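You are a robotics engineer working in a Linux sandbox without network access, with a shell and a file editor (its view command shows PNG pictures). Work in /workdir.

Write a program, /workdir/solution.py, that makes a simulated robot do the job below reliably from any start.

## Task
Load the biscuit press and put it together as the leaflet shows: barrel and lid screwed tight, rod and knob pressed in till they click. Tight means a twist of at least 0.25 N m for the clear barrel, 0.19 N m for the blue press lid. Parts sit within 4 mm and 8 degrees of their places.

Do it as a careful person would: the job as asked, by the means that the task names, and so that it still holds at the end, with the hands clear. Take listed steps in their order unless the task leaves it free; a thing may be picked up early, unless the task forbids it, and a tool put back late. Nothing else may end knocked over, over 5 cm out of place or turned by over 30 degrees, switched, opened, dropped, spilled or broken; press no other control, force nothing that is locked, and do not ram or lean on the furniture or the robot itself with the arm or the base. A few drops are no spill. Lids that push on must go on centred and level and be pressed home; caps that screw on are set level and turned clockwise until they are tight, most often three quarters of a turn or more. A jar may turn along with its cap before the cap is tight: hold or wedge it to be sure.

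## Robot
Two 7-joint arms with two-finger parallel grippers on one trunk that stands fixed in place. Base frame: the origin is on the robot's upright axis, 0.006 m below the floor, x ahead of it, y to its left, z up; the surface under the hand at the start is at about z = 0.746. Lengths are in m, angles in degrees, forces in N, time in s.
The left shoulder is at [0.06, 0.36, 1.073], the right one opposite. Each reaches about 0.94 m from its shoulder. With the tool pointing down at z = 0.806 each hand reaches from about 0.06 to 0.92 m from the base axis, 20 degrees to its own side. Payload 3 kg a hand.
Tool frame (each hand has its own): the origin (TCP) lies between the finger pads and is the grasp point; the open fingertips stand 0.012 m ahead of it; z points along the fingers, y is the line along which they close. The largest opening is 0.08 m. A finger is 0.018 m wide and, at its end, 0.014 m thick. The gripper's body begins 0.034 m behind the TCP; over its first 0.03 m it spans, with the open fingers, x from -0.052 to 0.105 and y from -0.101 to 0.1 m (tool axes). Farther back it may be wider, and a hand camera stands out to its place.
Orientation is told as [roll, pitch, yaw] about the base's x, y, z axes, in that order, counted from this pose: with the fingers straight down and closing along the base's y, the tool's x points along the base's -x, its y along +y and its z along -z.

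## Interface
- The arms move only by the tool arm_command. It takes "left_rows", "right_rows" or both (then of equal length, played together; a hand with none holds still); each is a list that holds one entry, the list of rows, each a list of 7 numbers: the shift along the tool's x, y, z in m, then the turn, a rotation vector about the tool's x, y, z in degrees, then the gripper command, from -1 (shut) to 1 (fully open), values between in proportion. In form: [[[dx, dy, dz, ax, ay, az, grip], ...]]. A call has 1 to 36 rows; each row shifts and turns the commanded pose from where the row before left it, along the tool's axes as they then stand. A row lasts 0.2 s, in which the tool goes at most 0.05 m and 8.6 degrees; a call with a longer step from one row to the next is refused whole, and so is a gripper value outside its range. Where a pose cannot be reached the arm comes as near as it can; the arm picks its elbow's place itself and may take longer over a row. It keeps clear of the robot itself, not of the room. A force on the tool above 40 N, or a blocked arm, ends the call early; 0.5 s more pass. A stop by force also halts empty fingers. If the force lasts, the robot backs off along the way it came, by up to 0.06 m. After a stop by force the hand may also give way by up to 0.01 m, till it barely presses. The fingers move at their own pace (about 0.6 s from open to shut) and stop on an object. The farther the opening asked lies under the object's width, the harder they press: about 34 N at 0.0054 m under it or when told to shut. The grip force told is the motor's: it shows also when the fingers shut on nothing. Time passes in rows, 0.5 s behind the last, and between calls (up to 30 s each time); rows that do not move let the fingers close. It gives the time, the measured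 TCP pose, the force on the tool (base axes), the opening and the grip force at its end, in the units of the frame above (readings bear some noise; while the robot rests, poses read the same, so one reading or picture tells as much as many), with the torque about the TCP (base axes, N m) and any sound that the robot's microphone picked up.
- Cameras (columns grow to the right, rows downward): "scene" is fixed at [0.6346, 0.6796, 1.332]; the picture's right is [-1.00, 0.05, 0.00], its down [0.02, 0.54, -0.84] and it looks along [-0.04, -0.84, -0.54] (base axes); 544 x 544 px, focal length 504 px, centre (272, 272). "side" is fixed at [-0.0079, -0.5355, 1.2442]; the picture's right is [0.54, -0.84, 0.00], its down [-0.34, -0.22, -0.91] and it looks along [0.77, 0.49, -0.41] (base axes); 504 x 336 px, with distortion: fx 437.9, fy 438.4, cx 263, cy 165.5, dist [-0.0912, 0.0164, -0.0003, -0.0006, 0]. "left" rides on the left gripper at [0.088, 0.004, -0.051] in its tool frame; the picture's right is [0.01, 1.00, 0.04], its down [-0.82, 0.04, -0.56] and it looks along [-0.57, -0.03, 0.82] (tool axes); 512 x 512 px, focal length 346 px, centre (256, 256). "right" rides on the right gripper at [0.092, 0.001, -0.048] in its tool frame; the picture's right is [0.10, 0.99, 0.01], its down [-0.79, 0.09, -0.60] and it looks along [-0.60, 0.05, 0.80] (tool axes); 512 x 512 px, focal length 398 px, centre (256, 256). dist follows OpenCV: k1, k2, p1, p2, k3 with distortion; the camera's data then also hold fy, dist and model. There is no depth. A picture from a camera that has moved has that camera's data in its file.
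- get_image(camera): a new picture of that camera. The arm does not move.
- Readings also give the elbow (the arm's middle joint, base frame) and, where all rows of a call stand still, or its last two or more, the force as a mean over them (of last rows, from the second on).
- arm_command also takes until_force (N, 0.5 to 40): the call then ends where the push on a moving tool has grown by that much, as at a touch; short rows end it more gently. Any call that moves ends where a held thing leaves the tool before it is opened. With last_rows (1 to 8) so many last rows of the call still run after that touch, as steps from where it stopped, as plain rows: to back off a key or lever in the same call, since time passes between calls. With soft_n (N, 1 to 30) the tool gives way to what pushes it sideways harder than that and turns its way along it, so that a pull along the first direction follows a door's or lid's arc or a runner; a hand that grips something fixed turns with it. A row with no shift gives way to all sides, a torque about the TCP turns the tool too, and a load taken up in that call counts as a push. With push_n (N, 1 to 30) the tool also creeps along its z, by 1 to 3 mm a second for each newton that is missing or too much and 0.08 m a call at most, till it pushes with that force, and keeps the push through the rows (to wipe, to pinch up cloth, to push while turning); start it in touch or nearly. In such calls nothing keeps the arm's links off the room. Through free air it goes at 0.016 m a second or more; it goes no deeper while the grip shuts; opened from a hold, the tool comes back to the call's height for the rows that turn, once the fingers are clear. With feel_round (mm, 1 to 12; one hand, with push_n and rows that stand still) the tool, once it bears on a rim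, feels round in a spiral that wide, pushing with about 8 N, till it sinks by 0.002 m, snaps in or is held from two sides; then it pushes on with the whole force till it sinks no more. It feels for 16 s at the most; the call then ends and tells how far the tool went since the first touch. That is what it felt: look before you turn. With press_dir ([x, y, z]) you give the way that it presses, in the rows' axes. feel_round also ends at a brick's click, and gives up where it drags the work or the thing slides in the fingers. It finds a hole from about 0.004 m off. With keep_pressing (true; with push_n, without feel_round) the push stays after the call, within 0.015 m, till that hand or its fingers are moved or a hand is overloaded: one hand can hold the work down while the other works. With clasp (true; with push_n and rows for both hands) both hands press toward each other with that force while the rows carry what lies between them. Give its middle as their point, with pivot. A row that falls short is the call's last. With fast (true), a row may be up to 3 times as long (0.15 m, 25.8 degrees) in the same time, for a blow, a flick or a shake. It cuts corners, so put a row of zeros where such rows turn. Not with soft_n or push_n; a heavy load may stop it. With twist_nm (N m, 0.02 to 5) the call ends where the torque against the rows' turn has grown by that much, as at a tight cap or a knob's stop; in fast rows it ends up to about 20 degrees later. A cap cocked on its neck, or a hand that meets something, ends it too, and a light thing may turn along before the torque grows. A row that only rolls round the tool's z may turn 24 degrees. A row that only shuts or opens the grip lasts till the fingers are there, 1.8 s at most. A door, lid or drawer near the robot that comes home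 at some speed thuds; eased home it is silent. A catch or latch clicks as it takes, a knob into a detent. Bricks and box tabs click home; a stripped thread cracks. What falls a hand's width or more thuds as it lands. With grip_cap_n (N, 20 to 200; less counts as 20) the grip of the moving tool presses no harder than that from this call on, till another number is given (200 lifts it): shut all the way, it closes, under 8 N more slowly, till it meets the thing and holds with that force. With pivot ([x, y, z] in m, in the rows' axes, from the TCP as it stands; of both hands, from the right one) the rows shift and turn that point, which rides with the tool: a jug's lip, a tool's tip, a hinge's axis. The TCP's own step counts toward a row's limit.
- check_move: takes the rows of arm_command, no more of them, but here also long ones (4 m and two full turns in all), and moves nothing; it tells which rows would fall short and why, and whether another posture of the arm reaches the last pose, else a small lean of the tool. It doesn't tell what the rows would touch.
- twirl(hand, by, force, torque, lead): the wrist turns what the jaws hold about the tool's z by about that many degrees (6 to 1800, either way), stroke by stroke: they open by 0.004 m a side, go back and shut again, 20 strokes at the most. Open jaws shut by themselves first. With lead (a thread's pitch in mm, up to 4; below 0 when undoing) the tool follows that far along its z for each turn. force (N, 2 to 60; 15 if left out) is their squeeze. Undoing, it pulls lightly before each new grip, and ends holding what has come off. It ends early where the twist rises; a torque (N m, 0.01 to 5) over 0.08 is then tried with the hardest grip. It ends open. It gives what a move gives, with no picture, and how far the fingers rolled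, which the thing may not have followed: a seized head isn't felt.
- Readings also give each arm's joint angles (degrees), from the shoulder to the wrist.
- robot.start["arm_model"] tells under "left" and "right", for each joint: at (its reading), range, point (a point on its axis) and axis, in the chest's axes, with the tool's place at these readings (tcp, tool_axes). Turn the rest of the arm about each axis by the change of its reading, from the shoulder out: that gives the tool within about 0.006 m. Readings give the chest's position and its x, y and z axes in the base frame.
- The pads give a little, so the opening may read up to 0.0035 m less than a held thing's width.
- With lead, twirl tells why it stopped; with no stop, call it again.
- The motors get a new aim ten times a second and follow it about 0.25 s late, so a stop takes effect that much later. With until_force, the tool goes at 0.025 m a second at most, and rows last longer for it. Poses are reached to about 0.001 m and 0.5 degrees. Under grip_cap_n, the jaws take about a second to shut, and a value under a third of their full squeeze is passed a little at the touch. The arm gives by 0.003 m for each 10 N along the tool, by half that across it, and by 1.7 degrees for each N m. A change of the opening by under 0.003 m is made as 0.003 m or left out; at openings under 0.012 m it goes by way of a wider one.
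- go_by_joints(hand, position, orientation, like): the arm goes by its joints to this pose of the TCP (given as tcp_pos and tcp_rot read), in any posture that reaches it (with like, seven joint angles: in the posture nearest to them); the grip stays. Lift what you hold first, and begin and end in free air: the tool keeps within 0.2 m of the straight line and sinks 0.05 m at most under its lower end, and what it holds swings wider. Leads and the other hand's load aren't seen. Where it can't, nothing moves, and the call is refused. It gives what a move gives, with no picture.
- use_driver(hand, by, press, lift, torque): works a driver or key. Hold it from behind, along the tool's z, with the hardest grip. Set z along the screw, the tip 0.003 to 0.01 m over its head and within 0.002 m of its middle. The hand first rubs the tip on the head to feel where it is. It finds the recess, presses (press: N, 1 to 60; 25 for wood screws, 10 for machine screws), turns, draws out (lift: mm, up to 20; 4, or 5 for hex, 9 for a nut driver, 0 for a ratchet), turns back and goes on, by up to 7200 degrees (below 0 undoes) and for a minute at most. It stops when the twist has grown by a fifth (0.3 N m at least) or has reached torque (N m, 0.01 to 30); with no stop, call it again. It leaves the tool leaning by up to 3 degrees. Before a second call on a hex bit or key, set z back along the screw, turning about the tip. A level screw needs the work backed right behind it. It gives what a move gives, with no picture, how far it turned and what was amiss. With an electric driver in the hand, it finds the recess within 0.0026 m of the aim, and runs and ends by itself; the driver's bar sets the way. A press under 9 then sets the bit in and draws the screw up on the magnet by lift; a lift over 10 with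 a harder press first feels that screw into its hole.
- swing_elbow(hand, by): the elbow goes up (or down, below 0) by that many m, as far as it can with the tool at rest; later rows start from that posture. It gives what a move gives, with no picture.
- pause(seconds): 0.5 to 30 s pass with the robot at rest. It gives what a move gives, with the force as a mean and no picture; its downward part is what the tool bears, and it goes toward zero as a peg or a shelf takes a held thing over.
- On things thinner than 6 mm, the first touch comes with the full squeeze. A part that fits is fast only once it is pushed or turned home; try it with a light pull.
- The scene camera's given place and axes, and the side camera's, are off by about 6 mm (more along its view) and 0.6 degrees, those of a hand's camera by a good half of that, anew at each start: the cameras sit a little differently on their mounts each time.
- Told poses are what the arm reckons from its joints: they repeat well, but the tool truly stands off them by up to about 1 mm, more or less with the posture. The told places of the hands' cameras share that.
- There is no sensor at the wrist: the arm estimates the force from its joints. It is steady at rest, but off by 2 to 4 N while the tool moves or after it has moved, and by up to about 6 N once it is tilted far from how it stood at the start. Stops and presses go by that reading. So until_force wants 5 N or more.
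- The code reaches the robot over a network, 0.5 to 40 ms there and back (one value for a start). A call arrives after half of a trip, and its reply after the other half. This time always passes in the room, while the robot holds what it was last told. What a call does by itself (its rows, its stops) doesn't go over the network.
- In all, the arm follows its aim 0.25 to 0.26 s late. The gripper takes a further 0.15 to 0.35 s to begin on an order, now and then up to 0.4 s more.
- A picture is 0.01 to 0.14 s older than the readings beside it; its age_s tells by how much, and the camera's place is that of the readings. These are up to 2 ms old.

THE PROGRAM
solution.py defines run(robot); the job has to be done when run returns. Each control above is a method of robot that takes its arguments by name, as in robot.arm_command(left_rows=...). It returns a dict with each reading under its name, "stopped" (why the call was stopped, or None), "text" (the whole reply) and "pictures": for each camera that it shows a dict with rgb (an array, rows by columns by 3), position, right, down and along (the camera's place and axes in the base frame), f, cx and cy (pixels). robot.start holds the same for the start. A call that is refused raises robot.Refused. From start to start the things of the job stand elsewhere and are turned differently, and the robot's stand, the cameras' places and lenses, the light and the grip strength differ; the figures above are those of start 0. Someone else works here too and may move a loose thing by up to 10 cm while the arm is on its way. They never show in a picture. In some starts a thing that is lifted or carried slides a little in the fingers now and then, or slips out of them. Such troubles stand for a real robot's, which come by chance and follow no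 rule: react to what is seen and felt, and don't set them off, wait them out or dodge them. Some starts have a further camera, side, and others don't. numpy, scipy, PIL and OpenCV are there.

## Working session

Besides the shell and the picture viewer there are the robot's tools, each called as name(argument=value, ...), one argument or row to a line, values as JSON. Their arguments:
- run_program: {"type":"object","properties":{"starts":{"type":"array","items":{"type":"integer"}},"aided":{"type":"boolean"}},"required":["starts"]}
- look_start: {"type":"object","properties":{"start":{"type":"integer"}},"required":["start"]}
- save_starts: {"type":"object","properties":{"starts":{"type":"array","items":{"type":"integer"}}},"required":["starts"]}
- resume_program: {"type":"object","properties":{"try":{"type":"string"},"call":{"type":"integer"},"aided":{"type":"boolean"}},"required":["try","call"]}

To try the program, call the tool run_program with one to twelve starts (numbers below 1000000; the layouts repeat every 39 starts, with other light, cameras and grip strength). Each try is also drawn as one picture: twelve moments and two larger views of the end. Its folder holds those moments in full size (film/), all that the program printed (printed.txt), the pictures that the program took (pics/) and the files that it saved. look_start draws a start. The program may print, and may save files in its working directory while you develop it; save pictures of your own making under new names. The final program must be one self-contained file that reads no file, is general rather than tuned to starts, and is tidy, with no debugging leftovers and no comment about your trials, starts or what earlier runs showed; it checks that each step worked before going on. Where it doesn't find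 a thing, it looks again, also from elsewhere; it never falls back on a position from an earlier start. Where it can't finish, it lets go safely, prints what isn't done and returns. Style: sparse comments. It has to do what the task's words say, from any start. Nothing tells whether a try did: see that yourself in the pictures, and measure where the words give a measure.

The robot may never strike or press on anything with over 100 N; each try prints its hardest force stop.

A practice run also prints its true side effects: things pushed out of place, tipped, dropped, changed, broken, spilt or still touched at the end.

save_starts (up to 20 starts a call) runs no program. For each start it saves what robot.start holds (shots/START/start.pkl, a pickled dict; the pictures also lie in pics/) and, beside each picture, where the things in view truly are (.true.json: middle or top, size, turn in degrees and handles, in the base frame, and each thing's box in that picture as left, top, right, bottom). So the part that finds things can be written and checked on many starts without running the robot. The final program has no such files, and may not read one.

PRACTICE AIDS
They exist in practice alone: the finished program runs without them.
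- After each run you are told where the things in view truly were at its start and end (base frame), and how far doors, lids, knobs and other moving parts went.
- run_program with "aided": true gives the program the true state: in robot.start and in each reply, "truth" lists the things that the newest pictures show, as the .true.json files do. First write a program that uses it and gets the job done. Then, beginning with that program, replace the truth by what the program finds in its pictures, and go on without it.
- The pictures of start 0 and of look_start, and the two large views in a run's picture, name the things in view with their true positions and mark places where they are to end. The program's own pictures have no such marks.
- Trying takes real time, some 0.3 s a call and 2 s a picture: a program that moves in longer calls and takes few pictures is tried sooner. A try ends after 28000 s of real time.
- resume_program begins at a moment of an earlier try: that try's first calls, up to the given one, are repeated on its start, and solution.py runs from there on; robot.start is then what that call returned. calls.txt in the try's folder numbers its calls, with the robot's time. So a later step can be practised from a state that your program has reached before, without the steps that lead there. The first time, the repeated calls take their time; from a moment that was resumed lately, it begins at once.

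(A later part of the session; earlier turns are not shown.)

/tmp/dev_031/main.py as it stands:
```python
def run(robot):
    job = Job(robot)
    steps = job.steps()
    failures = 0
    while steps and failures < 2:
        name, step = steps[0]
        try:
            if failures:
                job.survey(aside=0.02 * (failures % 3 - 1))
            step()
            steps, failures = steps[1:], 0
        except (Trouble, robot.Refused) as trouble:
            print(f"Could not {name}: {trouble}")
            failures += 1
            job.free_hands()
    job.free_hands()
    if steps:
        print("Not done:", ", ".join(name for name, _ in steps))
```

```bash
cd /workdir && sed -n 1,420p dev/task.py
```

```text
# In nominal mm: the width at which a part is gripped; how far below its top the pads' middle goes when it stands and
# when it lies; the part that it enters or goes over; the part that bears it, and how far its bottom ends above that
# one's; and how much higher it stands before it is screwed or pressed home.
Fitting = collections.namedtuple("Fitting", "width depth depth_lying mate base seat proud")
FITTINGS = {
    "foot": Fitting(57.5, 10, 9, None, None, 0, 0),
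    "disc": Fitting(46.5, 2, 1.5, "foot", "foot", 12, 0),
    "barrel": Fitting(47, 13, 18, "foot", "foot", 15, 6),
    "dough": Fitting(38.5, 26, 32, "barrel", "foot", 15, 0),
    "piston": Fitting(20, 1.5, 3, "barrel", "foot", 95, 0),
    "rod": Fitting(8, 15, 42, "piston", "piston", 12, 1.3),
    "lid": Fitting(56.5, 8, 9, "rod", "foot", 105, 6.5),
    "collar": Fitting(23, 0.5, 5, "rod", "foot", 131, 0),
    "handle": Fitting(22, 4, 5, "rod", "rod", 66, 0),
    "knob": Fitting(23, 4, 5, "rod", "rod", 83, 1),
}
# How a part may be taken: the hand's tilts, how far askew to the part it comes, and its yaws if the part is round.
Approach = collections.namedtuple("Approach", "tilts skew yaws", defaults=(0, range(-180, 180, 15)))
THREADED = "barrel", "lid"
TILTS = 0, 10, -10, 20, -20, 30, -28, 40
SKEWS = 0, 20, 35, 45, 54
SIDEWAYS = 90, 80, 100, 70, 110, 60, 120
YAWS = range(-180, 180, 15)
BEARINGS = np.array([35, 72, 110])
BARREL_HOLD = (100, 90, 110, 120), (88, 83)
LID_YAWS, LID_TILT = (68, 80, 56, 92), 43
PITCH = 0.003
TIGHT = 0.55


def top_of(part):
    if part.pose[2, 2] > 0.7:
        return apply(part.pose, Z * part.length / 2)
    return part.centre + Z * (part.surface()[:, 2].max() - part.centre[2])


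def pads_at(point, yaw, tilt):
    return backed(tool_pose(point, yaw, tilt), 0.0035)


class Job:
    def __init__(self, robot):
        Part.scale = 1.0
        self.rig = Rig(robot)
        self.arms = self.rig.arms
        self.scene = Scene()
        self.plan = Planner(self.scene)
        self.parts, self.press = self.scene.parts, self.scene.press

    # Looking

    def survey(self, aside=0.0):
        stations = []
        for arm in self.arms:
            self.plan.park(arm.other)
            for x, y, lean in ((0.45, 0.36, 52), (0.6, 0.38, 22), (0.6, 0.13, 22), (0.45, 0.1, 52), (0.38, 0.13, 12), (0.38, 0.38, 12)):
                tool = self.plan.station(arm, x + aside, y + aside, lean)
                views = []
                with contextlib.suppress(Cramped):
                    for step in (-X, 0 * X, Y * arm.sign):
                        self.plan.travel(arm, shift(step * 0.045) @ tool, OPEN)
                        views.append(arm.view())
                    stations.append((views[1], views[0], views[2]))
        self.plan.park(arm)
        self.scene.read(stations)

    def view(self, arm):
        view = arm.view()
        for low, high in finger_boxes(arm.other.width):
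            box = apply(arm.other.pose, corners(low - 0.001, high + 0.001))
            if ((box - view.position) @ view.axes[2]).min() > 0.02:
                view.blank(box)
        return view

    def circle_round(self, arm, part, tool, near=0.05):
        """Two pictures down the tool's axis, rolled against each other, so that the camera's errors cancel."""
        aimed = shift(top_of(part) - tool[:3, 3]) @ tool
        options = [(400 * extra + 0.5 * (90 - abs(roll)), arm,
                    [backed(aimed, near + extra) @ turn(Z * angle) for angle in np.linspace(roll, 0, 7)])
                   for extra in (0, 0.025, 0.055, 0.1, 0.16) for roll in (90, -90, 60, -60, 35, -35)]
        poses = self.plan.go(options, OPEN)[1]
        first = self.view(arm)
        if not arm.move(poses[-1], swing=15):
            raise Trouble(f"the {arm.side} arm stopped on its way")
        return [first, self.view(arm)]

    def locate(self, arm, part, tool):
        views = self.circle_round(arm, part, tool)
        result = fit([part], views, [0.01, 0.01, 0.0007, 0, 0, 5 * part.directed, 0.01], arm.mount_slack, roam=0.012)
        if part.name == "disc" and result.score < 0.72:  # after a fall it may lean on its stand, or lie beside it
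            part.pose = leaning(part, views, (result.motion @ part.pose)[:3, 3], (0, 10, 20, 30), 0.006)
            result = fit([part], views, [0.003, 0.003, 0.003, 4, 4, 0, 0], arm.mount_slack, roam=0)
        if result.score < 0.3 or result.worst < 0.2:
            self.scene.mistakes[part].append(part.centre)
            raise Trouble(f"the {part.name} is not where it was seen")
        part.pose = result.motion @ part.pose

    def fit_press(self, views, freedom, **options):
        result = fit(self.scene.marks(), views, freedom, cover=self.press, **options)
        if result.score < 0.2:
            raise Trouble("the press is not where it was")
        return result.motion

    def locate_press(self, arm, views):
        motion = self.fit_press(views, [0.01, 0.01, 0, 0, 0, 0, 0], slack=arm.mount_slack, roam=0.012)
        for part in self.press:
            part.pose = motion @ part.pose

    def astray(self, view, reach):
        """How far off its reckoned place, sideways and upward, the view shows the press."""
        axes = turn(Z * heading(self.press[0].centre - view.position))[:3, :3]
        return self.fit_press([view], [0, reach, reach, 0, 0, 0, 0], axes=axes, roam=reach)[:3, 3]

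    def side_view(self, view):
        """Shifts the view into line with the press, which takes out the error of the camera's place."""
        view.displace(-self.astray(view, 0.003))
        return view

    def side_views(self, watcher, point):
        views = []
        for bearing in watcher.sign * BEARINGS:
            with contextlib.suppress(Cramped):
                self.plan.watch(watcher, point, bearing)
            views.append(self.view(watcher))
        self.locate_press(watcher, views)
        return [self.side_view(view) for view in views]

    def sight(self, arm, mate, views):
        """Measures how the held part really stands to its mate; it may have slid or turned in the fingers."""
        (part, grip), = arm.load.items()
        arm.check_load()
        own = arm.view()
        mate.pose = self.refined(mate, views)[0]
        found = []
        for pitch, slide in itertools.product(range(-24, 25, 4), np.arange(-1, 9) * 0.003):
            pose = raised(arm.pose @ turn(Y * pitch) @ grip, -slide)
            score, best = settle(part, views, pose, 0.0015)
            trust = (1 - 0.08 * bool(pitch) - 0.08 * bool(slide)) * (1 - 0.004 * abs(pitch))
            found.append((trust * (score + settle(part, [own], pose, 0.0015)[0]), best))
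        part.pose = max(found, key=lambda item: item[0])[1]
        result = fit([part], views, [0.002, 0.002, 0.002, 0.5, 2, 0.5, 0], axes=arm.pose[:3, :3], roam=0)
        if result.score < 0.2:
            return
        # Over a millimetre or two the reckoning is as good as the pictures, and the pads allow no more than that.
        seen = np.linalg.solve(arm.pose, result.motion @ part.pose)
        slid = seen[:3, 3] - grip[:3, 3]
        slid[1] = np.clip(slid[1], -0.0012, 0.0012)
        seen[:3, 3] = grip[:3, 3] + slid * np.interp(np.abs(slid), [0.0015, 0.003], [0.45, 1])
        arm.load = {part: seen}

    def refined(self, part, views):
        """The pose of a part of the press within its play, and how well it matches there."""
        lean = 1.5 * (part.name == "rod")
        part.pose = settle(part, views, part.pose, 0.003, self.press)[1]
        result = fit([part], views, [0.001, 0.001, 0.001, lean, lean, 10 * part.directed, 0], cover=self.press, roam=0)
        return result.motion @ part.pose, result.score

    def calibrate(self, arm):
        """Fits the camera's mount and the parts' scale to pictures of the foot from all round."""
        foot = self.parts["foot"]
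        self.plan.park(arm.other)
        views = (self.circle_round(arm, foot, tool_pose(foot.centre, 0), 0.15)
                 + self.circle_round(arm, foot, tool_pose(foot.centre, 30 * arm.sign))
                 + self.circle_round(arm, foot, tool_pose(foot.centre, -170 * arm.sign)))
        result = fit([foot], views, [0.01, 0.01, 0, 0, 0, 0, 0.01], arm.mount_slack, roam=0.012)
        if result.worst < 0.35:
            raise Trouble("the foot is not where it was put")
        foot.pose = result.motion @ foot.pose
        Part.scale *= 1 + result.growth / 2
        arm.mount_error += result.mount
        arm.mount_slack = (0.0005, 0.05)

    def feel_level(self, point, beyond):
        """The height at which shut fingertips come to rest on their way down to the point and that far beyond it."""
        options = [(0, arm, [tool_pose(point + Z * height, yaw) for height in (0.04, 0.012)]) for arm in self.arms for yaw in YAWS]
        arm, (above, tool) = self.plan.go(options, 0, self.press)
        arm.lower(raised(tool, -beyond))
        level = arm.pose[2, 3] - 0.012
        arm.trim(above)
        return level

    def touch_table(self, spot):
        level = self.feel_level(spot + Z * self.scene.table, 0.017)
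        if level < self.scene.table - 0.015:
            raise Trouble("the table is not where it was seen")
        self.scene.set_table(level)

    # Taking and putting

    def grasps(self, part, tilts, skew, yaws):
        """Costs and tool poses for taking the part as it rests. Fingers that come askew turn the part as they shut."""
        fitting = FITTINGS[part.name]
        if part.lying:
            ends = [part.pose[:3, 2], -part.pose[:3, 2]][:1 + part.reversible]
            for end, tilt, roll, off in itertools.product(ends, (45, 0, -15, -25, -30, -36), (0, 8, -8, 15, -15, 22, -22), {skew, -skew}):
                point = part.centre + end * (part.length / 2 - mm(fitting.depth_lying))
                tool = turn(end * roll, point) @ pads_at(point, heading(end) + off + 180 * (tilt <= 0), tilt)
                yield 1.5 * abs(roll) - 0.5 * abs(tilt), tool
            return
        turns = [(0, yaw) for yaw in yaws]
        if part.bar or abs(part.pose[2, 2]) < 0.995:
            along = heading(part.pose[:3, 0 if part.bar else 2])
            turns = [(off, along + off + half) for off in {skew, -skew, 11, -11} for half in (0, 180)]
        for (off, yaw), tilt in itertools.product(turns, tilts):
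            yield abs(tilt - tilts[0]) + 2 * abs(off), pads_at(top_of(part) - Z * mm(fitting.depth), yaw, tilt)

    def ground(self, part):
        return self.scene.table + mm(25.5 * bool(part.stand))

    def choose_grasp(self, part, approach, arms, decide):
        floor = self.ground(part) + 0.0015
        cosine, sine, _ = circle(approach.skew)
        span = (mm(FITTINGS[part.name].width) + 0.018 * sine) / cosine
        for margin in (0.016, 0.007) if span < OPEN - 0.005 else ():
            opening = min(OPEN, span + margin)
            options = []
            for cost, tool in self.grasps(part, *approach):
                tips = lowest(finger_boxes(opening), tool)
                poses = [raised(tool, top_of(part)[2] + 0.012 - tips), raised(tool, max(0, floor - tips))]
                options += [(cost + 2000 * max(0, floor - tips), arm, poses) for arm in arms]
            with contextlib.suppress(Cramped):
                return decide(options, opening, [part])
        raise Cramped(f"there is no room to take the {part.name}")

    def pick(self, part, approach, arms):
        arm, (_, tool) = self.choose_grasp(part, approach, arms, self.plan.rank)[0]
        self.locate(arm, part, tool)
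        arm, (above, tool) = self.choose_grasp(part, approach, [arm], self.plan.go)
        opening = arm.opening
        self.reach(arm, tool, above)
        flat = top_of(part)[2] < self.ground(part) + 0.0045
        if flat:
            arm.lower(raised(tool, -0.006))
            arm.nudge(Z * 0.0005)
        if not self.grip(arm, part, gently=flat):
            arm.jaws(opening)
            arm.move(above)
            self.scene.mistakes[part].append(part.centre)
            raise Trouble(f"the fingers missed the {part.name}")
        if part.reversible and (tool[:3, 3] - part.centre) @ part.pose[:3, 2] < 0:
            part.pose = part.pose @ turn(X * 180)
        # The pads centre the part and line it up.
        grip = np.linalg.solve(arm.pose, part.pose)
        axis = grip[:3, 2]
        grip = turn(np.degrees(np.cross(axis, unit(axis * [1, 0, 1])))) @ grip
        arm.load = {part: shift(-Y * grip[1, 3]) @ grip}
        if not arm.nudge(Z * 0.03, step=0.01):
            raise Trouble(f"the {part.name} did not come up")
        self.scene.mistakes[part].clear()
        return arm

    def reach(self, arm, goal, retreat):
        """Moves the open fingers round something, and backs out if they meet it."""
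        for _ in range(2):
            if arm.trim(goal, step=0.005, until_force=7):
                return
        arm.move(retreat)
        raise Trouble("something is in the fingers' way")

    def grip(self, arm, part, width=None, gently=False):
        width = mm(width or FITTINGS[part.name].width)
        if gently:  # shut at full speed, the fingertips would ride over a thin edge
            arm.jaws(width + 0.004)
            arm.jaws(width - 0.003)
            return arm.squeeze() > 3
        if part.name != "dough":
            arm.jaws(0)
            return abs(arm.width - width) < 0.0045
        # The dough dents, so the fingers are driven to a width rather than shut: just narrow enough to lift it.
        tool = arm.aim
        for pinch in (0.003, 0.0045, 0.006, 0.0075):
            arm.jaws(width + 0.008)
            arm.jaws(width - pinch)
            arm.follow([tool] * 8)
            arm.move(raised(tool, 0.012), step=0.004)
            held = arm.squeeze() > 1.15
            arm.move(tool, step=0.004)
            if held:
                return True
        return False

    def release(self, arm, rise=0.03):
        arm.load = {}
        arm.jaws(arm.width + 0.014)
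        arm.nudge(Z * rise, step=0.015)

    def holders(self, spot, gone):
        """The arms that have room to hold the barrel from the side at that spot, once those parts are gone."""
        point = [*spot[:2], self.scene.table + mm(90) - 0.02]
        for arm in self.arms:
            with contextlib.suppress(Cramped):
                yield self.plan.rank(self.holds(arm, point, *BARREL_HOLD), OPEN, gone, alone=True)[0][0]

    def work_spots(self, part, gone):
        spots = itertools.islice(self.scene.free_spots((0.48, 0), [part], apart=0.1), 10)
        return sorted(spots, key=lambda spot: -len([*self.holders(spot, [part, *gone])]))

    def set_down(self, arm, spots=()):
        """Puts the held part on a free spot: upright, or on its side if it is held by its lower end."""
        (part, grip), = arm.load.items()
        part.stand = 0
        rest = np.linalg.inv(grip)
        if rest[2, 2] > 0.2:
            rest = turn(unit(np.cross(Z, rest[:3, 2])) * 90) @ rest
        options = []
        for rank, spot in zip(range(5), itertools.chain(spots, self.scene.free_spots((0.5, 0.25 * arm.sign), [part]))):
            for yaw in YAWS:
                tool = self.scene.resting(part, shift(spot) @ turn(Z * yaw) @ rest @ grip) @ np.linalg.inv(grip)
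                tool = raised(tool, max(0, self.scene.table + 0.005 - lowest(body_boxes(arm), tool)))
                options.append((25 * rank, arm, [raised(tool, 0.03), tool]))
        tool = self.plan.go(options, arm.width + 0.014)[1][1]
        arm.lower(raised(tool, -0.002))
        part.pose = self.scene.resting(part, shift(part.centre - (tool @ grip)[:3, 3]) @ tool @ grip)
        self.release(arm, 0.04)

    def take(self, part, lying_too=False, arms=()):
        """Picks a part up the way its fitting needs, by way of a free spot if it lies wrong or is hard to get at."""
        cleared = [part, *self.press]
        for _ in range(7):
            self.withdraw()
            if part.pose is None:
                raise Trouble(f"the {part.name} is not to be seen")
            inverted = part.pose[2, 2] < -0.7 and not part.reversible
            if not inverted and (lying_too or not part.lying):
                with contextlib.suppress(Cramped):
                    tilts = {"barrel": (0,), "lid": (LID_TILT,)}.get(part.name, TILTS)
                    return self.pick(part, Approach(tilts), arms or self.arms)
            neighbours = [other for other in self.scene.placed() if other not in cleared and not other.stand
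                          and np.linalg.norm(other.centre - part.centre) < 0.14]
            neighbours.sort(key=lambda other: np.linalg.norm(other.centre - part.centre))
            resorts = [(one, Approach((*TILTS, 47), skew)) for one in (part, *neighbours) for skew in (SKEWS if one.directed else [0])]
            for one, approach in [(part, Approach((47, 42) if inverted else TILTS)), *resorts]:
                with contextlib.suppress(Cramped):
                    arm = self.pick(one, approach, self.arms)
                    break
            else:
                break
            cleared.append(one)
            self.set_down(arm)
        self.scene.mistakes[part].append(part.centre)
        raise Trouble(f"the {part.name} cannot be taken")

    def summit(self):
        return max(top_of(part)[2] for part in self.press)

    def seat(self, part, loose=False):
        """The height of the part's middle in the press."""
        fitting = FITTINGS[part.name]
        base = self.parts.get(fitting.base)
        bottom = base.centre[2] - base.length / 2 if base and base.name != "foot" else self.scene.table
        return bottom + mm(fitting.seat + loose * fitting.proud) + part.length / 2

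    def entry(self, arm, mate, yaw):
        """The tool pose that holds the part upright over its mate, level with the top of the press."""
        (part, grip), = arm.load.items()
        tool = np.linalg.inv(grip)
        return shift([*top_of(mate)[:2], self.summit() + part.length / 2]) @ turn(Z * (yaw + 90 - heading(tool[:3, 1]))) @ tool

    def present(self, arm, mate):
        """Holds the part over its mate and has the other hand look at both; returns the tool's yaw."""
        part, = arm.load
        # The hand keeps out of the watcher's way; the handle goes crosswise to the hand that will steady the rod.
        hand = np.concatenate([corners(*box) for box in body_boxes(arm)])
        options = []
        for yaw in YAWS:
            entry = self.entry(arm, mate, yaw)
            bulk = (hand @ entry[:3, :3].T @ circle(arm.other.sign * BEARINGS).T).max()
            options.append((500 * bulk + 5 * bool(part.bar) * abs((yaw + 90) % 180 - 90), arm, [raised(entry, 0.03)]))
        yaw = heading(self.plan.go(options, arm.width)[1][0][:3, 1]) - 90
        self.sight(arm, mate, self.side_views(arm.other, top_of(mate)))
        if part.name not in ("rod", "dough"):  # the rod is watched going in, and the dough creeps out of its light grip
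            with contextlib.suppress(Cramped):
                self.plan.park(arm.other)
        return yaw

    def add(self, name):
        part = self.parts[name]
        try:
            if part not in self.press:
                self.insert(part)
        except Slipped:
            if np.linalg.norm((part.centre - self.press[0].centre)[:2]) > 0.02:
                raise
            self.free_hands()
            self.enrol(part)  # it may have dropped into its place
        return self.check(part)

    def enrol(self, part):
        mate = self.parts[FITTINGS[part.name].mate]
        part.pose = shift([*mate.centre[:2], self.seat(part, True)]) @ turn(Z * heading(part.pose[:3, 0]))
        part.stand = 0
        self.press.append(part)

    def insert(self, part):
        mate = self.parts[FITTINGS[part.name].mate]
        arm = self.take(part, lying_too=part.name == "rod")
        self.rig.clicks = 0
        for reach in (1, 2):
            entry = self.entry(arm, mate, self.present(arm, mate))
            for height in (0.008, 0.004):
                arm.trim(raised(entry, height), step=0.008)
            if self.sink(arm, entry, sorted(square(reach, 0.0008), key=np.linalg.norm)):
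                break
            if part.name in THREADED and self.caught(arm):
                break
            arm.trim(raised(arm.pose, entry[2, 3] + 0.03 - arm.pose[2, 3]), step=0.01)
        else:
            raise Trouble(f"the {part.name} does not go in")
        if part.name == "disc":  # it is too thin to be guided in
            arm.align(raised(entry, arm.pose[2, 3] - entry[2, 3]))
        self.release(arm, 0.01)
        self.enrol(part)
        arm.nudge(Z * (self.summit() + 0.05 - arm.pose[2, 3]), step=0.015)

    def sink(self, arm, entry, pattern):
        """Lowers the held part from the entry pose as far as the fingers can go, feeling for the way in."""
        part, = arm.load
        threaded = part.name in THREADED
        depth = self.summit() + part.length / 2 - (self.seat(part) + 0.002 if threaded else self.seat(part, True))
        if part.name in ("disc", "dough", "piston"):
```

```bash
cd /workdir && sed -n 420,816p dev/task.py; cat dev/main.py
```

```text
        if part.name in ("disc", "dough", "piston"):
            depth = min(depth, lowest(finger_boxes(0), entry) - self.summit() - (0.004 if part.name == "dough" else 0.001))
        elif part.name == "collar":
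            depth = entry[2, 3] + 0.028 - self.summit()
        slack = mm(10) - 0.0045 if threaded else 0.004
        goal, hops, ledge = raised(entry, -depth), iter(pattern), np.inf
        for _ in range(45):
            if (hop := next(hops, None)) is None:
                break
            aim = shift(hop) @ goal
            arm.trim(raised(aim, max(0, arm.pose[2, 3] - goal[2, 3] - 0.0015)))
            if part.name == "rod" and not self.enters_hub(arm, raised(aim, depth - 0.005)):
                arm.nudge(Z * 0.009)
                continue
            arrived = arm.lower(aim)
            short = arm.pose[2, 3] - goal[2, 3]
            if short < ledge - 0.004:
                goal, hops, ledge = aim, iter(pattern[1:]), short
            if arrived or short < slack or threaded and short < min(ledge - 0.0013, slack + 0.002):
                return True
            ledge = max(ledge, short)
            arm.nudge(Z * 0.005)
        return False

    def caught(self, arm):
        """Whether the held part's thread has taken hold right at the rim: the press then comes up with it."""
        self.plan.watch(arm.other, top_of(self.press[-1]), arm.other.sign * BEARINGS[1])
        arm.nudge(Z * 0.004)
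        try:
            return self.astray(self.view(arm.other), 0.012)[2] > 0.004
        finally:
            arm.lower(raised(arm.pose, -0.01))

    def enters_hub(self, arm, goal):
        """The piston yields on the soft dough, so only the camera tells whether the rod pushes it down."""
        piston = self.parts["piston"]
        arm.lower(goal)
        view = self.side_view(self.view(arm.other))
        return fit([piston], [view], [0.001, 0.001, 0.005, 0, 0, 0, 0], cover=arm.load).motion[2, 3] > -0.002

    def check(self, part):
        arm, watcher = self.roles()
        if part.name == "disc":
            views = self.circle_round(arm, part, tool_pose(part.centre, -30 * arm.sign), 0.07)
        else:
            views = self.side_views(watcher, part.centre)
        nominal = part.pose
        pose, score = self.refined(part, views)
        part.pose = nominal if part not in self.scene.marks() else pose
        if score < 0.2:
            self.press.remove(part)
            raise Trouble(f"the {part.name} is not in its place")
        return views

    def look_over_press(self, arm):
        top = max(self.press, key=lambda part: top_of(part)[2])
        self.locate_press(arm, self.circle_round(arm, top, tool_pose(top.centre, -30 * arm.sign)))

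    # Work for two hands

    def roles(self):
        """The arm that works on the press, and the one that holds it."""
        self.withdraw()
        arm = max(self.arms, key=lambda one: one.sign * self.press[0].centre[1])
        return arm, arm.other

    def holds(self, holder, point, yaws=SIDEWAYS, tilts=(88,)):
        options = []
        for yaw, tilt in itertools.product(yaws, tilts):
            tool = pads_at(point, yaw * holder.sign, tilt)
            options.append((0.7 * abs(yaw - yaws[0]) + 3 * abs(tilt - tilts[0]), holder, [backed(tool, 0.09), backed(tool, 0.04), tool]))
        return options

    @contextlib.contextmanager
    def steadied(self, holder, part, height, width, yaws=SIDEWAYS, tilts=(88,), back=0):
        """Holds the press from the side at that height."""
        opening = min(OPEN, mm(width) + 0.04)
        poses = self.plan.go(self.holds(holder, [*part.centre[:2], height], yaws, tilts), opening, self.press, alone=True)[1]
        astray = self.astray(self.view(holder), 0.012)
        if abs(astray[2]) > 0.006:
            raise Trouble("the press is not at the height it should be")
        start, near, tool = shift(astray * [1, 1, 0]) @ poses
        holder.move(near, step=0.02)
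        self.reach(holder, backed(tool, back), start)
        try:
            for _ in range(3):
                if self.grip(holder, part, width):
                    break
                holder.jaws(opening)
                holder.nudge(Z * 0.0015)
            else:
                raise Trouble(f"the {part.name} could not be held")
            yield
        finally:
            holder.aim = holder.pose
            holder.jaws(opening)
            holder.move(backed(holder.aim, 0.09), step=0.02)

    @contextlib.contextmanager
    def enclosed(self, arm, part, yaws, tilt, span):
        """Has the open fingers round a part of the press, midway in a stroke."""
        opening = 2 * part.radius + 0.02
        options = []
        for yaw in yaws:
            tool = pads_at(top_of(part) - Z * mm(FITTINGS[part.name].depth), yaw * arm.sign, tilt)
            above = raised(tool, max(0.035, self.summit() - tool[2, 3] - 0.015))
            options.append((abs(yaw - yaws[0]), arm, [above, *[turn(Z * span * share, part.centre) @ tool for share in (0, 0.5, -0.5)]]))
        above, middle = self.plan.go(options, opening, self.press)[1][:2]
        self.reach(arm, middle, above)
        try:
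            yield middle
        finally:
            arm.load, arm.aim = {}, arm.pose
            arm.jaws(opening)
            arm.nudge(Z * (above[2, 3] - middle[2, 3]), step=0.02)

    def screw(self, arm, part, middle, span, turned=0, holder=None):
        """Turns the part clockwise, stroke by stroke: until it is tight against the holder, or without one until it is nearly home."""
        def at(angle, depth=0):
            return turn(Z * angle, part.centre) @ raised(middle, -depth - sunk)

        def twist():
            return abs(holder.reading("torque")[2] - slack)

        sunk = strains = 0
        for _ in range(18):
            arm.jaws(2 * part.radius + 0.02)
            angle = (middle[:3, :3] @ between(middle, arm.pose)[1])[2]
            arm.aim = arm.pose
            arm.move(*[at(a) for a in np.linspace(angle, span / 2, int(abs(span / 2 - angle) / 8) + 2)[1:]])
            slack = holder and holder.reading("torque")[2]
            if not self.grip(arm, part):
                raise Trouble(f"the fingers missed the {part.name}")
            arm.move(at(span / 2, 0.003))
            level, angle, bound = arm.pose[2, 3], span / 2, False
            while angle > 8 - span / 2 and not bound:
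                pace = 8 if turned < 500 else 3
                if arm.move(*[at(a, 0.003 + PITCH * (span / 2 - a) / 360) for a in np.arange(angle - pace, -span / 2 - 1, -pace)], twist_nm=0.4):
                    break
                bound = not holder
                for step in range(12 * bool(holder)):
                    arm.move(turn(Z * -1.5, part.centre) @ arm.aim)
                    if twist() > max(TIGHT - 0.04 * strains, 0.4):  # a weak grip slips before it reaches the full twist
                        return sunk + level - arm.pose[2, 3]
                    if step > 3 and twist() < 0.2:
                        break
                    strains += step > 3 and twist() > 0.33
                angle = (middle[:3, :3] @ between(middle, arm.pose)[1])[2]
            sunk += level - arm.pose[2, 3]
            turned += span
            arm.nudge(Z * (arm.pose[2, 3] - arm.aim[2, 3]))
            if not holder and (bound or turned >= 720 and sunk > (0.004 if turned < 960 else 0.001)):
                return sunk
        raise Trouble(f"the {part.name} does not get tight")

    def unscrew(self, arm, axis):
        """Lifts the held part off its mate. If the other hand comes up too, the thread has taken hold and is turned back."""
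        start = arm.aim = arm.pose
        level = arm.other.pose[2, 3]
        stroke = [turn(Z * angle, axis) @ raised(start, 0.003) for angle in range(0, 31, 5)]
        for _ in range(12):
            arm.move(raised(start, 0.015), step=0.003)
            if arm.other.pose[2, 3] < level + 0.002:
                break
            arm.move(*stroke, step=0.003)
            arm.jaws(arm.width + 0.014)
            arm.move(*stroke[::-1])
            arm.jaws(0)
            level = arm.other.pose[2, 3]
        arm.nudge(Z * 0.03, step=0.005)

    def tighten_barrel(self):
        foot, barrel = self.parts["foot"], self.parts["barrel"]
        arm, holder = self.roles()
        self.look_over_press(arm)
        # The foot is too low to be held on the table, so the press is lifted for the last turn.
        options = [(500 * lift + cost, *option) for lift in (0.055, 0.08, 0.11, 0.15, 0.2)
                   for cost, *option in self.holds(holder, foot.centre + Z * lift)]
        lift = self.plan.rank(options, OPEN, self.press, alone=True)[0][1][-1][2, 3] - foot.centre[2] + 0.005
        with self.enclosed(arm, barrel, (-90, -75, -105), 0, 120) as middle:
            self.screw(arm, barrel, middle, 120)
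            barrel.pose[2, 3], middle[2, 3] = self.seat(barrel), arm.pose[2, 3]
            arm.load = {part: np.linalg.solve(arm.pose, part.pose) for part in self.press}
            try:
                arm.move(raised(arm.pose, 0.01), raised(middle, lift), step=0.02)
                arm.load = {}
                with self.steadied(holder, foot, foot.centre[2], 57):
                    self.screw(arm, barrel, arm.pose, 80, 720, holder)
            finally:
                arm.load = {}
                if arm.gripping():
                    landing = raised(arm.pose, middle[2, 3] - arm.pose[2, 3])
                    arm.trim(raised(landing, 0.03), step=0.02)
                    arm.lower(raised(landing, -0.01))
                for part in self.press:
                    part.pose = shift([*part.centre[:2], self.seat(part)])

    def holding_barrel(self, holder):
        barrel = self.parts["barrel"]
        return self.steadied(holder, barrel, top_of(barrel)[2] - mm(10) - 0.02, 46, *BARREL_HOLD)

    def tighten_lid(self):
        lid = self.parts["lid"]
        arm, holder = self.roles()
        self.look_over_press(arm)
        with self.enclosed(arm, lid, LID_YAWS, LID_TILT, 80) as middle, self.holding_barrel(holder):
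            self.screw(arm, lid, middle, 80, 0, holder)
        lid.pose[2, 3] = self.seat(lid)

    def try_lid(self):
        """The barrel's ends look alike, but only one takes the lid's thread: over the other the lid slides right home."""
        barrel, lid = self.parts["barrel"], self.parts["lid"]
        self.set_down(self.take(barrel, lying_too=True), self.work_spots(barrel, [lid]))
        press, self.press[:] = self.press[:], [barrel]
        try:
            self.look_over_press(self.roles()[0])
            arm = self.take(lid, arms=[holder.other for holder in self.holders(barrel.centre, [barrel, lid])])
            home = lid.centre * [1, 1, 0]
            self.present(arm, barrel)
            entries = [self.entry(arm, barrel, yaw * arm.sign) for yaw in LID_YAWS]
            options = [(10 * rank, arm, [raised(entry, 0.03), entry, turn(Z * 30, barrel.centre) @ entry])
                       for rank, entry in enumerate(entries)]
            entry = self.plan.go(options, arm.width, [barrel])[1][1]
            with self.holding_barrel(arm.other):
                arm.trim(shift([0.006, 0, 0.008]) @ entry, step=0.01)
                arm.lower(shift([0.006, 0, -0.008]) @ entry)
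                rim = arm.pose[2, 3]
                arm.nudge(Z * 0.005)
                arm.trim(raised(entry, arm.pose[2, 3] - entry[2, 3]))
                arm.lower(raised(entry, -0.015))
                if arm.pose[2, 3] > rim - mm(10) + 0.002:
                    arm.feel_in()
                sunk = rim - arm.pose[2, 3]
                self.unscrew(arm, barrel.centre)
        finally:
            self.press[:] = press
        if sunk > mm(10) - 0.002:
            barrel.pose = barrel.pose @ turn(X * 180)
        barrel.reversible = sunk < 0.001
        self.set_down(arm, [home])
        if barrel.reversible:
            raise Trouble("the lid did not go onto the barrel")

    def click(self, arm, part, top):
        """Presses a part home with shut fingertips, while the other hand takes the load off the dough."""
        # Turned askew to the holder, the hand passes beside the holder's camera.
        tools = [tool_pose(top + Z * 0.022, heading(-arm.other.pose[:3, 2]) + askew) for askew in (42, -42)]
        above = self.plan.go([(0, arm, [raised(tool, 0.03), tool]) for tool in tools], 0, self.press, alone=True)[1][1]
        arm.trim(above, step=0.015)
        arm.lower(raised(above, -0.02))
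        level = arm.pose[2, 3]
        for _ in range(12):
            arm.nudge(-Z * 0.002, step=0.001)
            if self.rig.clicks or abs(arm.reading("force")[2]) > 35 or level - arm.pose[2, 3] > 0.0035:
                break
        arm.move(raised(above, 0.04), step=0.015)
        part.pose[2, 3] = self.seat(part, not self.rig.clicks)

    @contextlib.contextmanager
    def perched(self, holder):
        """Rests the held piston on the barrel's rim, which bears more than the fingers can; yields how far it moved."""
        home = holder.pose
        up, aside = Z * (mm(20) + 0.006), mm(17) * unit(home[:3, 2] * [-1, -1, 0])
        holder.move(shift(up) @ home, shift(up + aside) @ home, step=0.004)
        holder.lower(shift(aside + Z * mm(15)) @ home)
        try:
            yield aside + Z * mm(20)
        finally:
            holder.trim(shift(up + aside + Z * 0.004) @ home, step=0.004)
            for hop in sorted(square(2, 0.0008), key=np.linalg.norm):
                holder.trim(shift(up + hop) @ home, step=0.004)
                if holder.lower(shift(hop + Z * 0.005) @ home):
                    break
                holder.nudge(Z * 0.005)
            holder.lower(shift(hop) @ home)

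    # The job

    def stand_foot(self):
        foot = self.parts["foot"]
        self.touch_table(next(self.scene.free_spots((0.5, 0))))
        arm = self.take(foot)
        self.set_down(arm, self.work_spots(foot, self.parts.values()))
        for each in (arm, arm.other):
            self.calibrate(each)
        self.press.append(foot)

    def fit_disc(self):
        disc = self.parts["disc"]
        views = self.add("disc")
        # The star's edges in the two pictures coincide on the disc's seat only if it lies flat.
        patch = square(22, mm(0.5)) + top_of(disc)
        overlap = max(np.corrcoef([np.linalg.norm(sample(view.grain, view.project(patch + Z * rise)), axis=1) for view in views])[0, 1]
                      for rise in np.linspace(-0.003, 0.003, 13))
        rise = self.disc_rise() if overlap > 0.36 else np.inf
        if abs(rise) < 0.004:
            return
        self.press.remove(disc)
        if rise > 0:
            self.tip_out_disc(heading(leaning(disc, views, disc.centre + Z * 0.007, [27], 0.0015, self.press)[:3, 2]))
        raise Trouble("the disc did not lie flat in the foot")

    def disc_rise(self):
        """How far above the disc's place in the foot the fingertips come to rest."""
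        disc = self.parts["disc"]
        top = np.array([*self.parts["foot"].centre[:2], self.seat(disc) + disc.length / 2])
        return self.feel_level(top, 0.007) - top[2]

    def tip_out_disc(self, low_side):
        """A cocked disc jams when it is pressed, so it is let out just over the table."""
        foot, disc = self.parts["foot"], self.parts["disc"]
        home, disc.pose = foot.centre * [1, 1, 0], None
        arm = self.pick(foot, Approach((-20, -10, 0), 0, low_side + np.arange(-60, 61, 15)), self.arms)
        tilts = np.linspace(0, 110, 8) + np.degrees(np.arcsin(arm.pose[2, 0]))
        options = [(25 * rank + 1000 * height, arm, [tool_pose(spot + Z * (self.scene.table + height), yaw, tilt) for tilt in tilts])
                   for rank, spot in zip(range(3), self.scene.free_spots((0.48, 0.2 * arm.sign)))
                   for yaw in YAWS for height in (0.06, 0.09, 0.12)]
        poses = self.plan.go(options, arm.width)[1]
        arm.move(*poses, swing=5)
        arm.move(*poses[::-1])
        disc.pose = self.scene.resting(disc, shift(foot.centre))
        self.set_down(arm, [home])
        if self.disc_rise() > -0.004:
            self.enrol(disc)

    def fit_barrel(self):
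        if self.parts["barrel"].reversible:
            self.try_lid()
        self.add("barrel")
        self.tighten_barrel()

    def fit_rod(self):
        rod = self.parts["rod"]
        self.add("rod")
        for support in (lambda _: contextlib.nullcontext(0), self.perched):
            arm, holder = self.roles()
            with self.steadied(holder, self.parts["piston"], self.scene.table + mm(115) + 0.011, 20), support(holder) as moved:
                self.click(arm, rod, top_of(rod) + moved)
            if self.rig.clicks:
                return
        raise Trouble("the rod did not click")

    def fit_lid(self):
        self.add("lid")
        self.tighten_lid()

    def fit_knob(self):
        knob = self.parts["knob"]
        self.add("knob")
        arm, holder = self.roles()
        with self.steadied(holder, self.parts["rod"], self.scene.table + mm(161.5), 12, tilts=(92,), back=0.002):
            self.click(arm, knob, top_of(knob))
        if not self.rig.clicks:
            raise Trouble("the knob did not click")
        self.check(knob)

    def free_hands(self):
        for arm in self.arms:
            load = list(arm.load)
            if load and arm.gripping():
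                with contextlib.suppress(Trouble):
                    self.plan.park(arm.other)
                with contextlib.suppress(Trouble):
                    self.set_down(arm)
            if arm.load and arm.gripping():
                with contextlib.suppress(Trouble):
                    arm.lower(raised(arm.pose, self.scene.table - load[0].surface()[:, 2].min()))
                self.release(arm)
            for part in load:
                part.pose = self.scene.resting(part, part.pose)
            arm.load = {}
        with contextlib.suppress(Trouble):
            self.withdraw()

    def withdraw(self):
        upper, lower = sorted(self.arms, key=lambda one: -one.pose[2, 3])
        with contextlib.suppress(Cramped):
            self.plan.park(upper)
        self.plan.park(lower)
        self.plan.park(upper)

    def steps(self):
        return [
            ("look over the table", self.survey),
            ("stand the foot", self.stand_foot),
            ("lay in the star disc", self.fit_disc),
            ("screw in the barrel", self.fit_barrel),
            ("load the dough", lambda: self.add("dough")),
            ("put in the piston", lambda: self.add("piston")),
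            ("click in the rod", self.fit_rod),
            ("screw on the lid", self.fit_lid),
            ("slip on the collar", lambda: self.add("collar")),
            ("slip on the handle", lambda: self.add("handle")),
            ("click on the knob", self.fit_knob),
        ]


def run(robot):
    job = Job(robot)
    steps = job.steps()
    failures = 0
    while steps and failures < 6:
        name, step = steps[0]
        try:
            if failures:
                job.survey(aside=0.02 * (failures % 3 - 1))
            step()
            steps, failures = steps[1:], 0
        except (Trouble, robot.Refused) as trouble:
            print(f"Could not {name}: {trouble}")
            failures += 1
            job.free_hands()
    job.free_hands()
    if steps:
        print("Not done:", ", ".join(name for name, _ in steps))
```

```bash
cd /workdir && cat dev/find.py dev/parts.py
```

```text
Fit = collections.namedtuple("Fit", "motion growth mount score worst")


def edges(part, pose, view, spacing, cover):
    points, tangents = part.outline(pose, view.position, spacing)
    shown = np.ones(len(points), bool)
    for other in cover:
        if other is not part and other.colour is not CLEAR:
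            shown &= ~other.hides(points, view.position, other.pose)
    return points[shown], view.normals(points[shown], tangents[shown])


def match(part, pose, view, offsets, cover=(), spacing=5):
    """How well the picture shows the part at each offset from the pose, and how much of it is in sight there."""
    points, normals = edges(part, pose, view, spacing, cover)
    if len(points) < 6:
        return np.zeros((2, len(offsets)))
    moves = np.float32(view.project(pose[:3, 3] + offsets) - view.project(pose[:3, 3]))[:, None]
    pixels = moves + np.float32(view.project(points))
    u, v = np.float32(normals.T)
    free = sample(view.free, pixels)
    grain = sample(view.grain, pixels)
    score = (free * (grain[..., 0] * (u * u - v * v) + grain[..., 1] * 2 * u * v)).sum(1) / (free.sum(1) + 2)
    pixels = moves + np.float32(view.project(part.patch(pose)))
    tint = np.maximum(view.likeness(part.colour, pixels), 0.5 - sample(view.free, pixels)).mean(1)
    return score.clip(0) * np.minimum(1, tint / 0.6), np.clip(2 * free.mean(1) - 0.6, 0, 1)


def square(count, step):
    line = np.arange(-count, count + 1) * step
    return np.stack(np.meshgrid(line, line, [0]), -1).reshape(-1, 3)


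def search(part, views, rests, cells, cover=()):
    """Scores and poses, best first, of the part in any of its resting poses near any of the cells."""
    middle = rests[0][:3, 3]
    seen = np.array([view.sees(cells + middle) for view in views])
    alike = np.array([np.max([view.likeness(part.colour, view.project(cells + point))
                              for point in (part.patch(rests[0])[::3] if len(rests) == 1 else [middle])], 0) for view in views])
    likely = (seen * alike).sum(0) > 0.6 * seen.sum(0)
    offsets = square(8, 0.0025)
    found = []
    for tile in np.unique(np.round(cells[likely] / 0.035), axis=0) * 0.035:
        near = sorted((view for view in views if view.sees(tile + middle + offsets[::36]).mean() > 0.3),
                      key=lambda view: np.linalg.norm(view.position - tile - middle))[:4]
        for rest in rests * bool(near):
            total, weight = 0, 0.5
            for view in near:
                score, sight = match(part, shift(tile) @ rest, view, offsets, cover)
                total += sight * (0.8 * cv2.dilate(score.reshape(17, 17), np.ones((3, 3))).ravel() + 0.2 * score)
                weight += sight
                if (total / weight).max() < 0.14 and weight.min() > 1.4:
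                    break
            found.append(((total / weight).max(), shift(tile + offsets[(total / weight).argmax()]) @ rest))
    return sorted(found, key=lambda item: -item[0])


def agreement(items, views, offsets, cover=(), spacing=5):
    """How well all the views show the items, which are parts with their poses, at each offset."""
    score, sight = np.stack([match(*item, view, offsets, cover, spacing) for item in items for view in views], 1)
    return (score * sight).sum(0) / (sight.sum(0) + 0.3)


def settle(part, views, pose, rise, cover=()):
    """The best score within a few mm of the pose, and the pose that has it."""
    offsets = np.concatenate([square(7, 0.0005) + Z * height for height in np.arange(-rise, rise + 1e-6, 0.00075)])
    scores = agreement([(part, pose)], views, offsets, cover, 2.5) * (1 - 18 * np.linalg.norm(offsets, axis=1))
    return scores.max(), shift(offsets[scores.argmax()]) @ pose


def leaning(part, views, centre, tilts, rise, cover=()):
    """The pose near the centre that matches best, among those that lean by one of the tilts."""
    leans = {tuple(circle(side) * tilt) for side in range(0, 360, 30) for tilt in tilts}
    return max((settle(part, views, shift(centre) @ turn(lean), rise, cover) for lean in leans), key=lambda item: item[0])[1]


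def evidence(part, pose, views):
    """How many more of the part's edges show than are missing; unlike a score, it favours the pose that explains more."""
    found = [(match(part, pose, view, square(1, 0.0005), (), 2.5), edges(part, pose, view, 2.5, ())[0]) for view in views]
    return sum((score.max() - 0.35) * sight.max() * len(points) for (score, sight), points in found)


def nearest_edges(view, pixels, normals, reach):
    """How far along each normal the picture's edge lies, and how clear it is."""
    steps = np.arange(-reach - 2, reach + 2.1, 0.5)
    across = pixels[:, None] + steps[:, None] * normals[:, None]
    along = normals[:, None, ::-1] * [1, -1]
    profile = sum(sample(view.image, across + along * side) for side in (-2, -1, 0, 1, 2)) / 5
    slope = np.linalg.norm(ndimage.gaussian_filter1d(profile, 1.3, axis=1, order=1, mode="nearest"), axis=2)
    before, at, after = slope[:, :-2], slope[:, 1:-1], slope[:, 2:]
    clarity = at ** 2 / (at ** 2 + 3 ** 2 + 0.1 * at.max(1, keepdims=True) ** 2) * (at >= before) * (at > after)
    clarity *= (sample(view.free, across[:, 1:-1]) > 0.99) & (sample(view.free, pixels[:, None]) > 0.99)
    pick = np.arange(len(pixels)), (clarity * np.exp(-(steps[1:-1] / reach) ** 2)).argmax(1)
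    distance = steps[1:-1][pick[1]] + 0.5 * vertex(-before[pick], -at[pick], -after[pick])
    return distance, clarity[pick]


def fit(group, views, freedom, slack=(0, 0), axes=np.eye(3), cover=(), roam=0.006):
    """Draws a rigid group of parts onto the edges in the views.

    freedom is the expected spread of its shift and turn in the given axes and of its scale, slack that of the mounts.
    Returns the motion of the group, its change of scale, the change of the last view's mount, and how well it matches,
    on the whole and at worst."""
    mounts = [id(view.error) for view in views]
    slots = [slice(7 + 6 * mounts.index(mount), 13 + 6 * mounts.index(mount)) for mount in mounts]
    spread = np.concatenate([freedom, *[np.repeat(slack, 3)] * len(views)])
    centre = group[-1].centre
    state = np.zeros(len(spread))

    def update():
        for view, slot in zip(views, slots):
            view.mount(view.error + state[slot])
        motion = shift(axes @ state[:3]) @ turn(axes @ state[3:6], centre)
        grow = shift(centre) @ np.diag([*[1 + state[6]] * 3, 1]) @ shift(-centre)
        return motion, [(part, motion @ grow @ part.pose) for part in group]

    motion, posed = update()
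    for reach in [0, 5] * bool(roam) + [3, 2, 2]:
        rows, gaps, weights = [], [], []
        for view, slot in zip(views, slots):
            if not reach:
                step = 1.3 * np.linalg.norm(view.position - centre) / view.focal
                offsets = square(int(roam / step) + 1, step) @ view.axes
                jump = offsets[sum(np.prod(match(*item, view, offsets, cover), 0) for item in posed).argmax()]
            for part, pose in posed:
                points, normals = edges(part, pose, view, 1.5, cover)
                pixels = view.project(points)
                if reach:
                    gap, clarity = nearest_edges(view, pixels, normals, reach)
                else:
                    gap, clarity = (normals * (view.project(points + jump) - pixels)).sum(1), view.sees(points)
                sight, lever = points - view.position, points - centre
                rate = view.focal * normals @ view.axes[:2] - np.outer((normals * (pixels - view.centre)).sum(1), view.axes[2])
                rate /= np.maximum(sight @ view.axes[2], 0.005)[:, None]
                row = np.zeros((len(points), len(state)))
                row[:, :7] = np.column_stack([rate @ axes, np.radians(np.cross(lever, rate)) @ axes, (lever * rate).sum(1)])
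                row[:, slot] = -np.hstack([rate @ view.tool[:3, :3], np.radians(np.cross(sight, rate)) @ view.tool[:3, :3]])
                rows.append(row * spread)
                gaps.append(gap + row @ state)
                weights.append(clarity)
        rows, gaps, weights = map(np.concatenate, (rows, gaps, weights))
        solution = state / np.maximum(spread, 1e-9)
        for width in np.geomspace(reach, 0.5, 7) if reach else (100, 30, 10):
            trust = rows.T * weights / (1 + ((gaps - rows @ solution) / width) ** 2) ** 2
            solution = np.linalg.solve(trust @ rows + (2 if reach else 100) * np.eye(len(state)), trust @ gaps)
        state = solution * spread
        motion, posed = update()
    score, sight = np.hstack([match(*item, view, np.zeros((1, 3)), cover) for view in views for item in posed])
    for view in views:
        view.mount(view.error)
    return Fit(motion, state[6], state[slots[-1]], score @ sight / (sight.sum() + 0.1), score[sight > 0.3].min(initial=1))


# Colour classes: ranges of log(red / green), log(blue / green) and log(brightness / the picture's median).
GREY = (-0.2, 0.2), (-0.25, 0.2), (-0.9, 1.5)
CLEAR = (-0.15, 0.18), (-0.22, 0.15), (-0.6, 0.7)
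WHITE = (-0.16, 0.18), (-0.28, 0.15), (-0.15, 1.5)
BLACK = (-0.2, 0.2), (-0.22, 0.2), (-2.5, -0.05)
GOLD = (-0.08, 0.55), (-2.2, -0.25), (-1.4, 1.5)
TAN = (0, 0.45), (-1.3, -0.25), (-0.7, 1.2)
RED = (0.45, 2.2), (-1.2, 0.35), (-1.8, 0.8)
BLUE = (-1.2, -0.08), (0.15, 1), (-1.4, 1)
MIRROR = (-0.2, 0.45), (-0.7, 0.2), (-1, 1.5)

# Nominal shapes in mm, as tubes (inner radius, outer radius, bottom, top); one common scale is measured.
SHAPES = {
    "foot": dict(tubes=[(24.3, 28.65, 12.5, 25), (20, 28.6, 0, 12.5)], colour=GREY),
    "disc": dict(tubes=[(0, 23.45, 0, 2.8)], colour=GOLD, stand=31),
    "barrel": dict(tubes=[(21, 23, 0, 100), (0, 23.8, 0.5, 9), (0, 23.8, 91, 99.5)], colour=CLEAR),
    "dough": dict(tubes=[(0, 19.3, 0, 79.5)], colour=TAN),
    "piston": dict(tubes=[(0, 20.1, 0, 10), (6.3, 10.4, 10, 28)], colour=WHITE),
    "rod": dict(tubes=[(0, 5.9, 0, 65.5), (0, 3.75, 65.5, 92)], colour=MIRROR, stand=4),
    "lid": dict(tubes=[(6.5, 27.8, 21.8, 25.8), (21, 28.7, 10, 21.8), (24.3, 28.7, 0, 10)], colour=BLUE),
    "collar": dict(tubes=[(6.5, 11.65, 0, 17.8)], colour=RED),
    "handle": dict(tubes=[(4.5, 10.7, 0, 15.8)], colour=BLACK, bar=(41.7, 8, 7)),
    "knob": dict(tubes=[(0, 11.65, 10, 18.7), (4, 11.65, 0, 10)], colour=BLUE),
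}


class Part:
    """A part of the press. Its pose is that of its middle, with z along its axis."""

    scale = 1.0

    def __init__(self, name, tubes, colour, stand=0, bar=None):
        self.name, self.colour, self.stand, self.bar = name, colour, stand, bar
        self.tubes = np.array(tubes, float)
        self.tubes[:, 2:] -= self.tubes[:, 3].max() / 2
        self.reversible = name in ("disc", "barrel", "dough", "collar", "handle")
        self.one_sided = name in ("foot", "piston", "lid", "knob")
        self.pose = None

    @property
    def centre(self):
        return self.pose[:3, 3].copy()

    @property
    def length(self):
        return mm(2 * self.tubes[:, 3].max())

    @property
    def radius(self):
        return mm(self.tubes[:, 1].max())

    @property
    def lying(self):
        return abs(self.pose[2, 2]) < 0.7

    @property
    def directed(self):
        """Whether it matters how the part is turned on the table."""
        return self.lying or bool(self.bar)

    def faces(self):
        """For each face that the part can rest on, the usual one first, the ways it may be turned."""
        yaws = [turn(Z * yaw) for yaw in range(0, 180 if self.reversible else 360, 10)]
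        upright, lying = yaws if self.bar else yaws[:1], [yaw @ turn(X * 90) for yaw in yaws]
        faces = {"barrel": [lying, upright], "disc": [upright]}.get(self.name, [upright, lying])
        return faces + [[turn(X * 180)]] * self.one_sided

    def holds(self, local, margin):
        """Which points (nominal mm, in the part's frame) lie in the part grown by the margin."""
        spread, height = np.hypot(local[..., 0], local[..., 1]), local[..., 2]
        inside = (np.abs(local) < np.add(self.bar, margin)).all(-1) if self.bar else False
        for inner, outer, bottom, top in self.tubes + np.array([-1, 1, -1, 1]) * margin:
            inside = inside | (spread > inner) & (spread < outer) & (height > bottom) & (height < top)
        return inside

    def gaps(self, points, pose):
        """How far the points lie outside the part's bounds."""
        x, y, z = np.abs(apply(np.linalg.inv(pose), points)).T
        spread = np.hypot((x - mm(self.bar[0] - 7)).clip(0) if self.bar else x, y)
        return np.hypot((spread - self.radius).clip(0), (z - self.length / 2).clip(0))

    def hides(self, points, eye, pose, margin=-0.25):
        local, eye = (apply(np.linalg.inv(pose), p) / mm(1) for p in (points, eye))
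        steps = np.linspace(0.8, 10, 40)[:, None, None] ** 2
        return self.holds(local + unit(eye - local) * steps, margin).any(0)

    def outline(self, pose, eye, spacing):
        """Points and directions of the edges that show from the eye."""
        toward = apply(np.linalg.inv(pose), eye) / mm(1)
        points, tangents = [], []

        def line(a, b):
            count = max(2, int(np.linalg.norm(b - a) / spacing))
            points.append(np.linspace(a, b, 2 * count + 1)[1::2])
            tangents.append(np.tile(unit(b - a), (count, 1)))

        rims = [rim for tube in self.tubes for rim in itertools.product(tube[:2], tube[2:])]
        for radius, height in rims:
            if radius and rims.count((radius, height)) == 1:  # flush joints do not show
                spokes = circle(np.linspace(0, 360, max(12, int(6.3 * radius / spacing)), endpoint=False))
                points.append(radius * spokes + Z * height)
                tangents.append(np.cross(Z, spokes))
        for inner, outer, bottom, top in self.tubes:
            spread = np.hypot(*toward[:2])
            for radius in (outer, inner * (self.colour is CLEAR)):
                if 0 < radius < spread:
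                    for side in circle(heading(toward) + np.degrees(np.arccos(radius / spread)) * np.array([-1, 1])):
                        line(radius * side + Z * bottom, radius * side + Z * top)
        if self.bar:
            box = corners(np.negative(self.bar), self.bar)
            for a, b in itertools.combinations(box, 2):
                if (a != b).sum() == 1:
                    line(a, b)
        points, tangents = apply(pose, mm(np.concatenate(points))), np.concatenate(tangents) @ pose[:3, :3].T
        shown = np.linalg.norm(np.cross(tangents, unit(eye - points)), axis=1) > 0.3
        if self.colour is not CLEAR:
            shown &= ~self.hides(points, eye, pose)
        return points[shown], tangents[shown]

    def surface(self, pose=None):
        """Points spread over the outside."""
        points = [corners(np.negative(self.bar), self.bar) * [share, 1, 1] for share in np.linspace(0.3, 1, 5) if self.bar]
        for _, outer, bottom, top in self.tubes:
            rim = outer * circle(np.linspace(0, 360, int(outer) + 4, endpoint=False))
            points += [rim + Z * height for height in np.linspace(bottom, top, int((top - bottom) / 9) + 2)]
        return apply(self.pose if pose is None else pose, mm(np.concatenate(points)))

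    def bulk(self):
        """Points spread over the outside and through the inside."""
        return np.concatenate([self.centre + share * (self.surface() - self.centre) for share in (1, 0.6, 0.2)])

    def patch(self, pose):
        """Points that show the part's colour."""
        inner, outer, bottom, top = self.tubes[0]
        if self.bar or abs(pose[2, 2]) < 0.7:
            return apply(pose, mm(np.linspace(-0.7, 0.7, 12)[:, None] * (X * self.bar[0] if self.bar else Z * self.tubes[:, 3].max())))
        height = (top + bottom) / 2 + np.sign(pose[2, 2]) * max(0, (top - bottom) / 2 - 3)
        return apply(pose, mm(circle(np.arange(0, 360, 30)) * max(0.7 * outer, (inner + outer) / 2) + Z * height))


def mm(nominal):
    return nominal * Part.scale / 1000


def circle(angles):
    angles = np.radians(angles)
    return np.stack([np.cos(angles), np.sin(angles), 0 * angles], -1)
```

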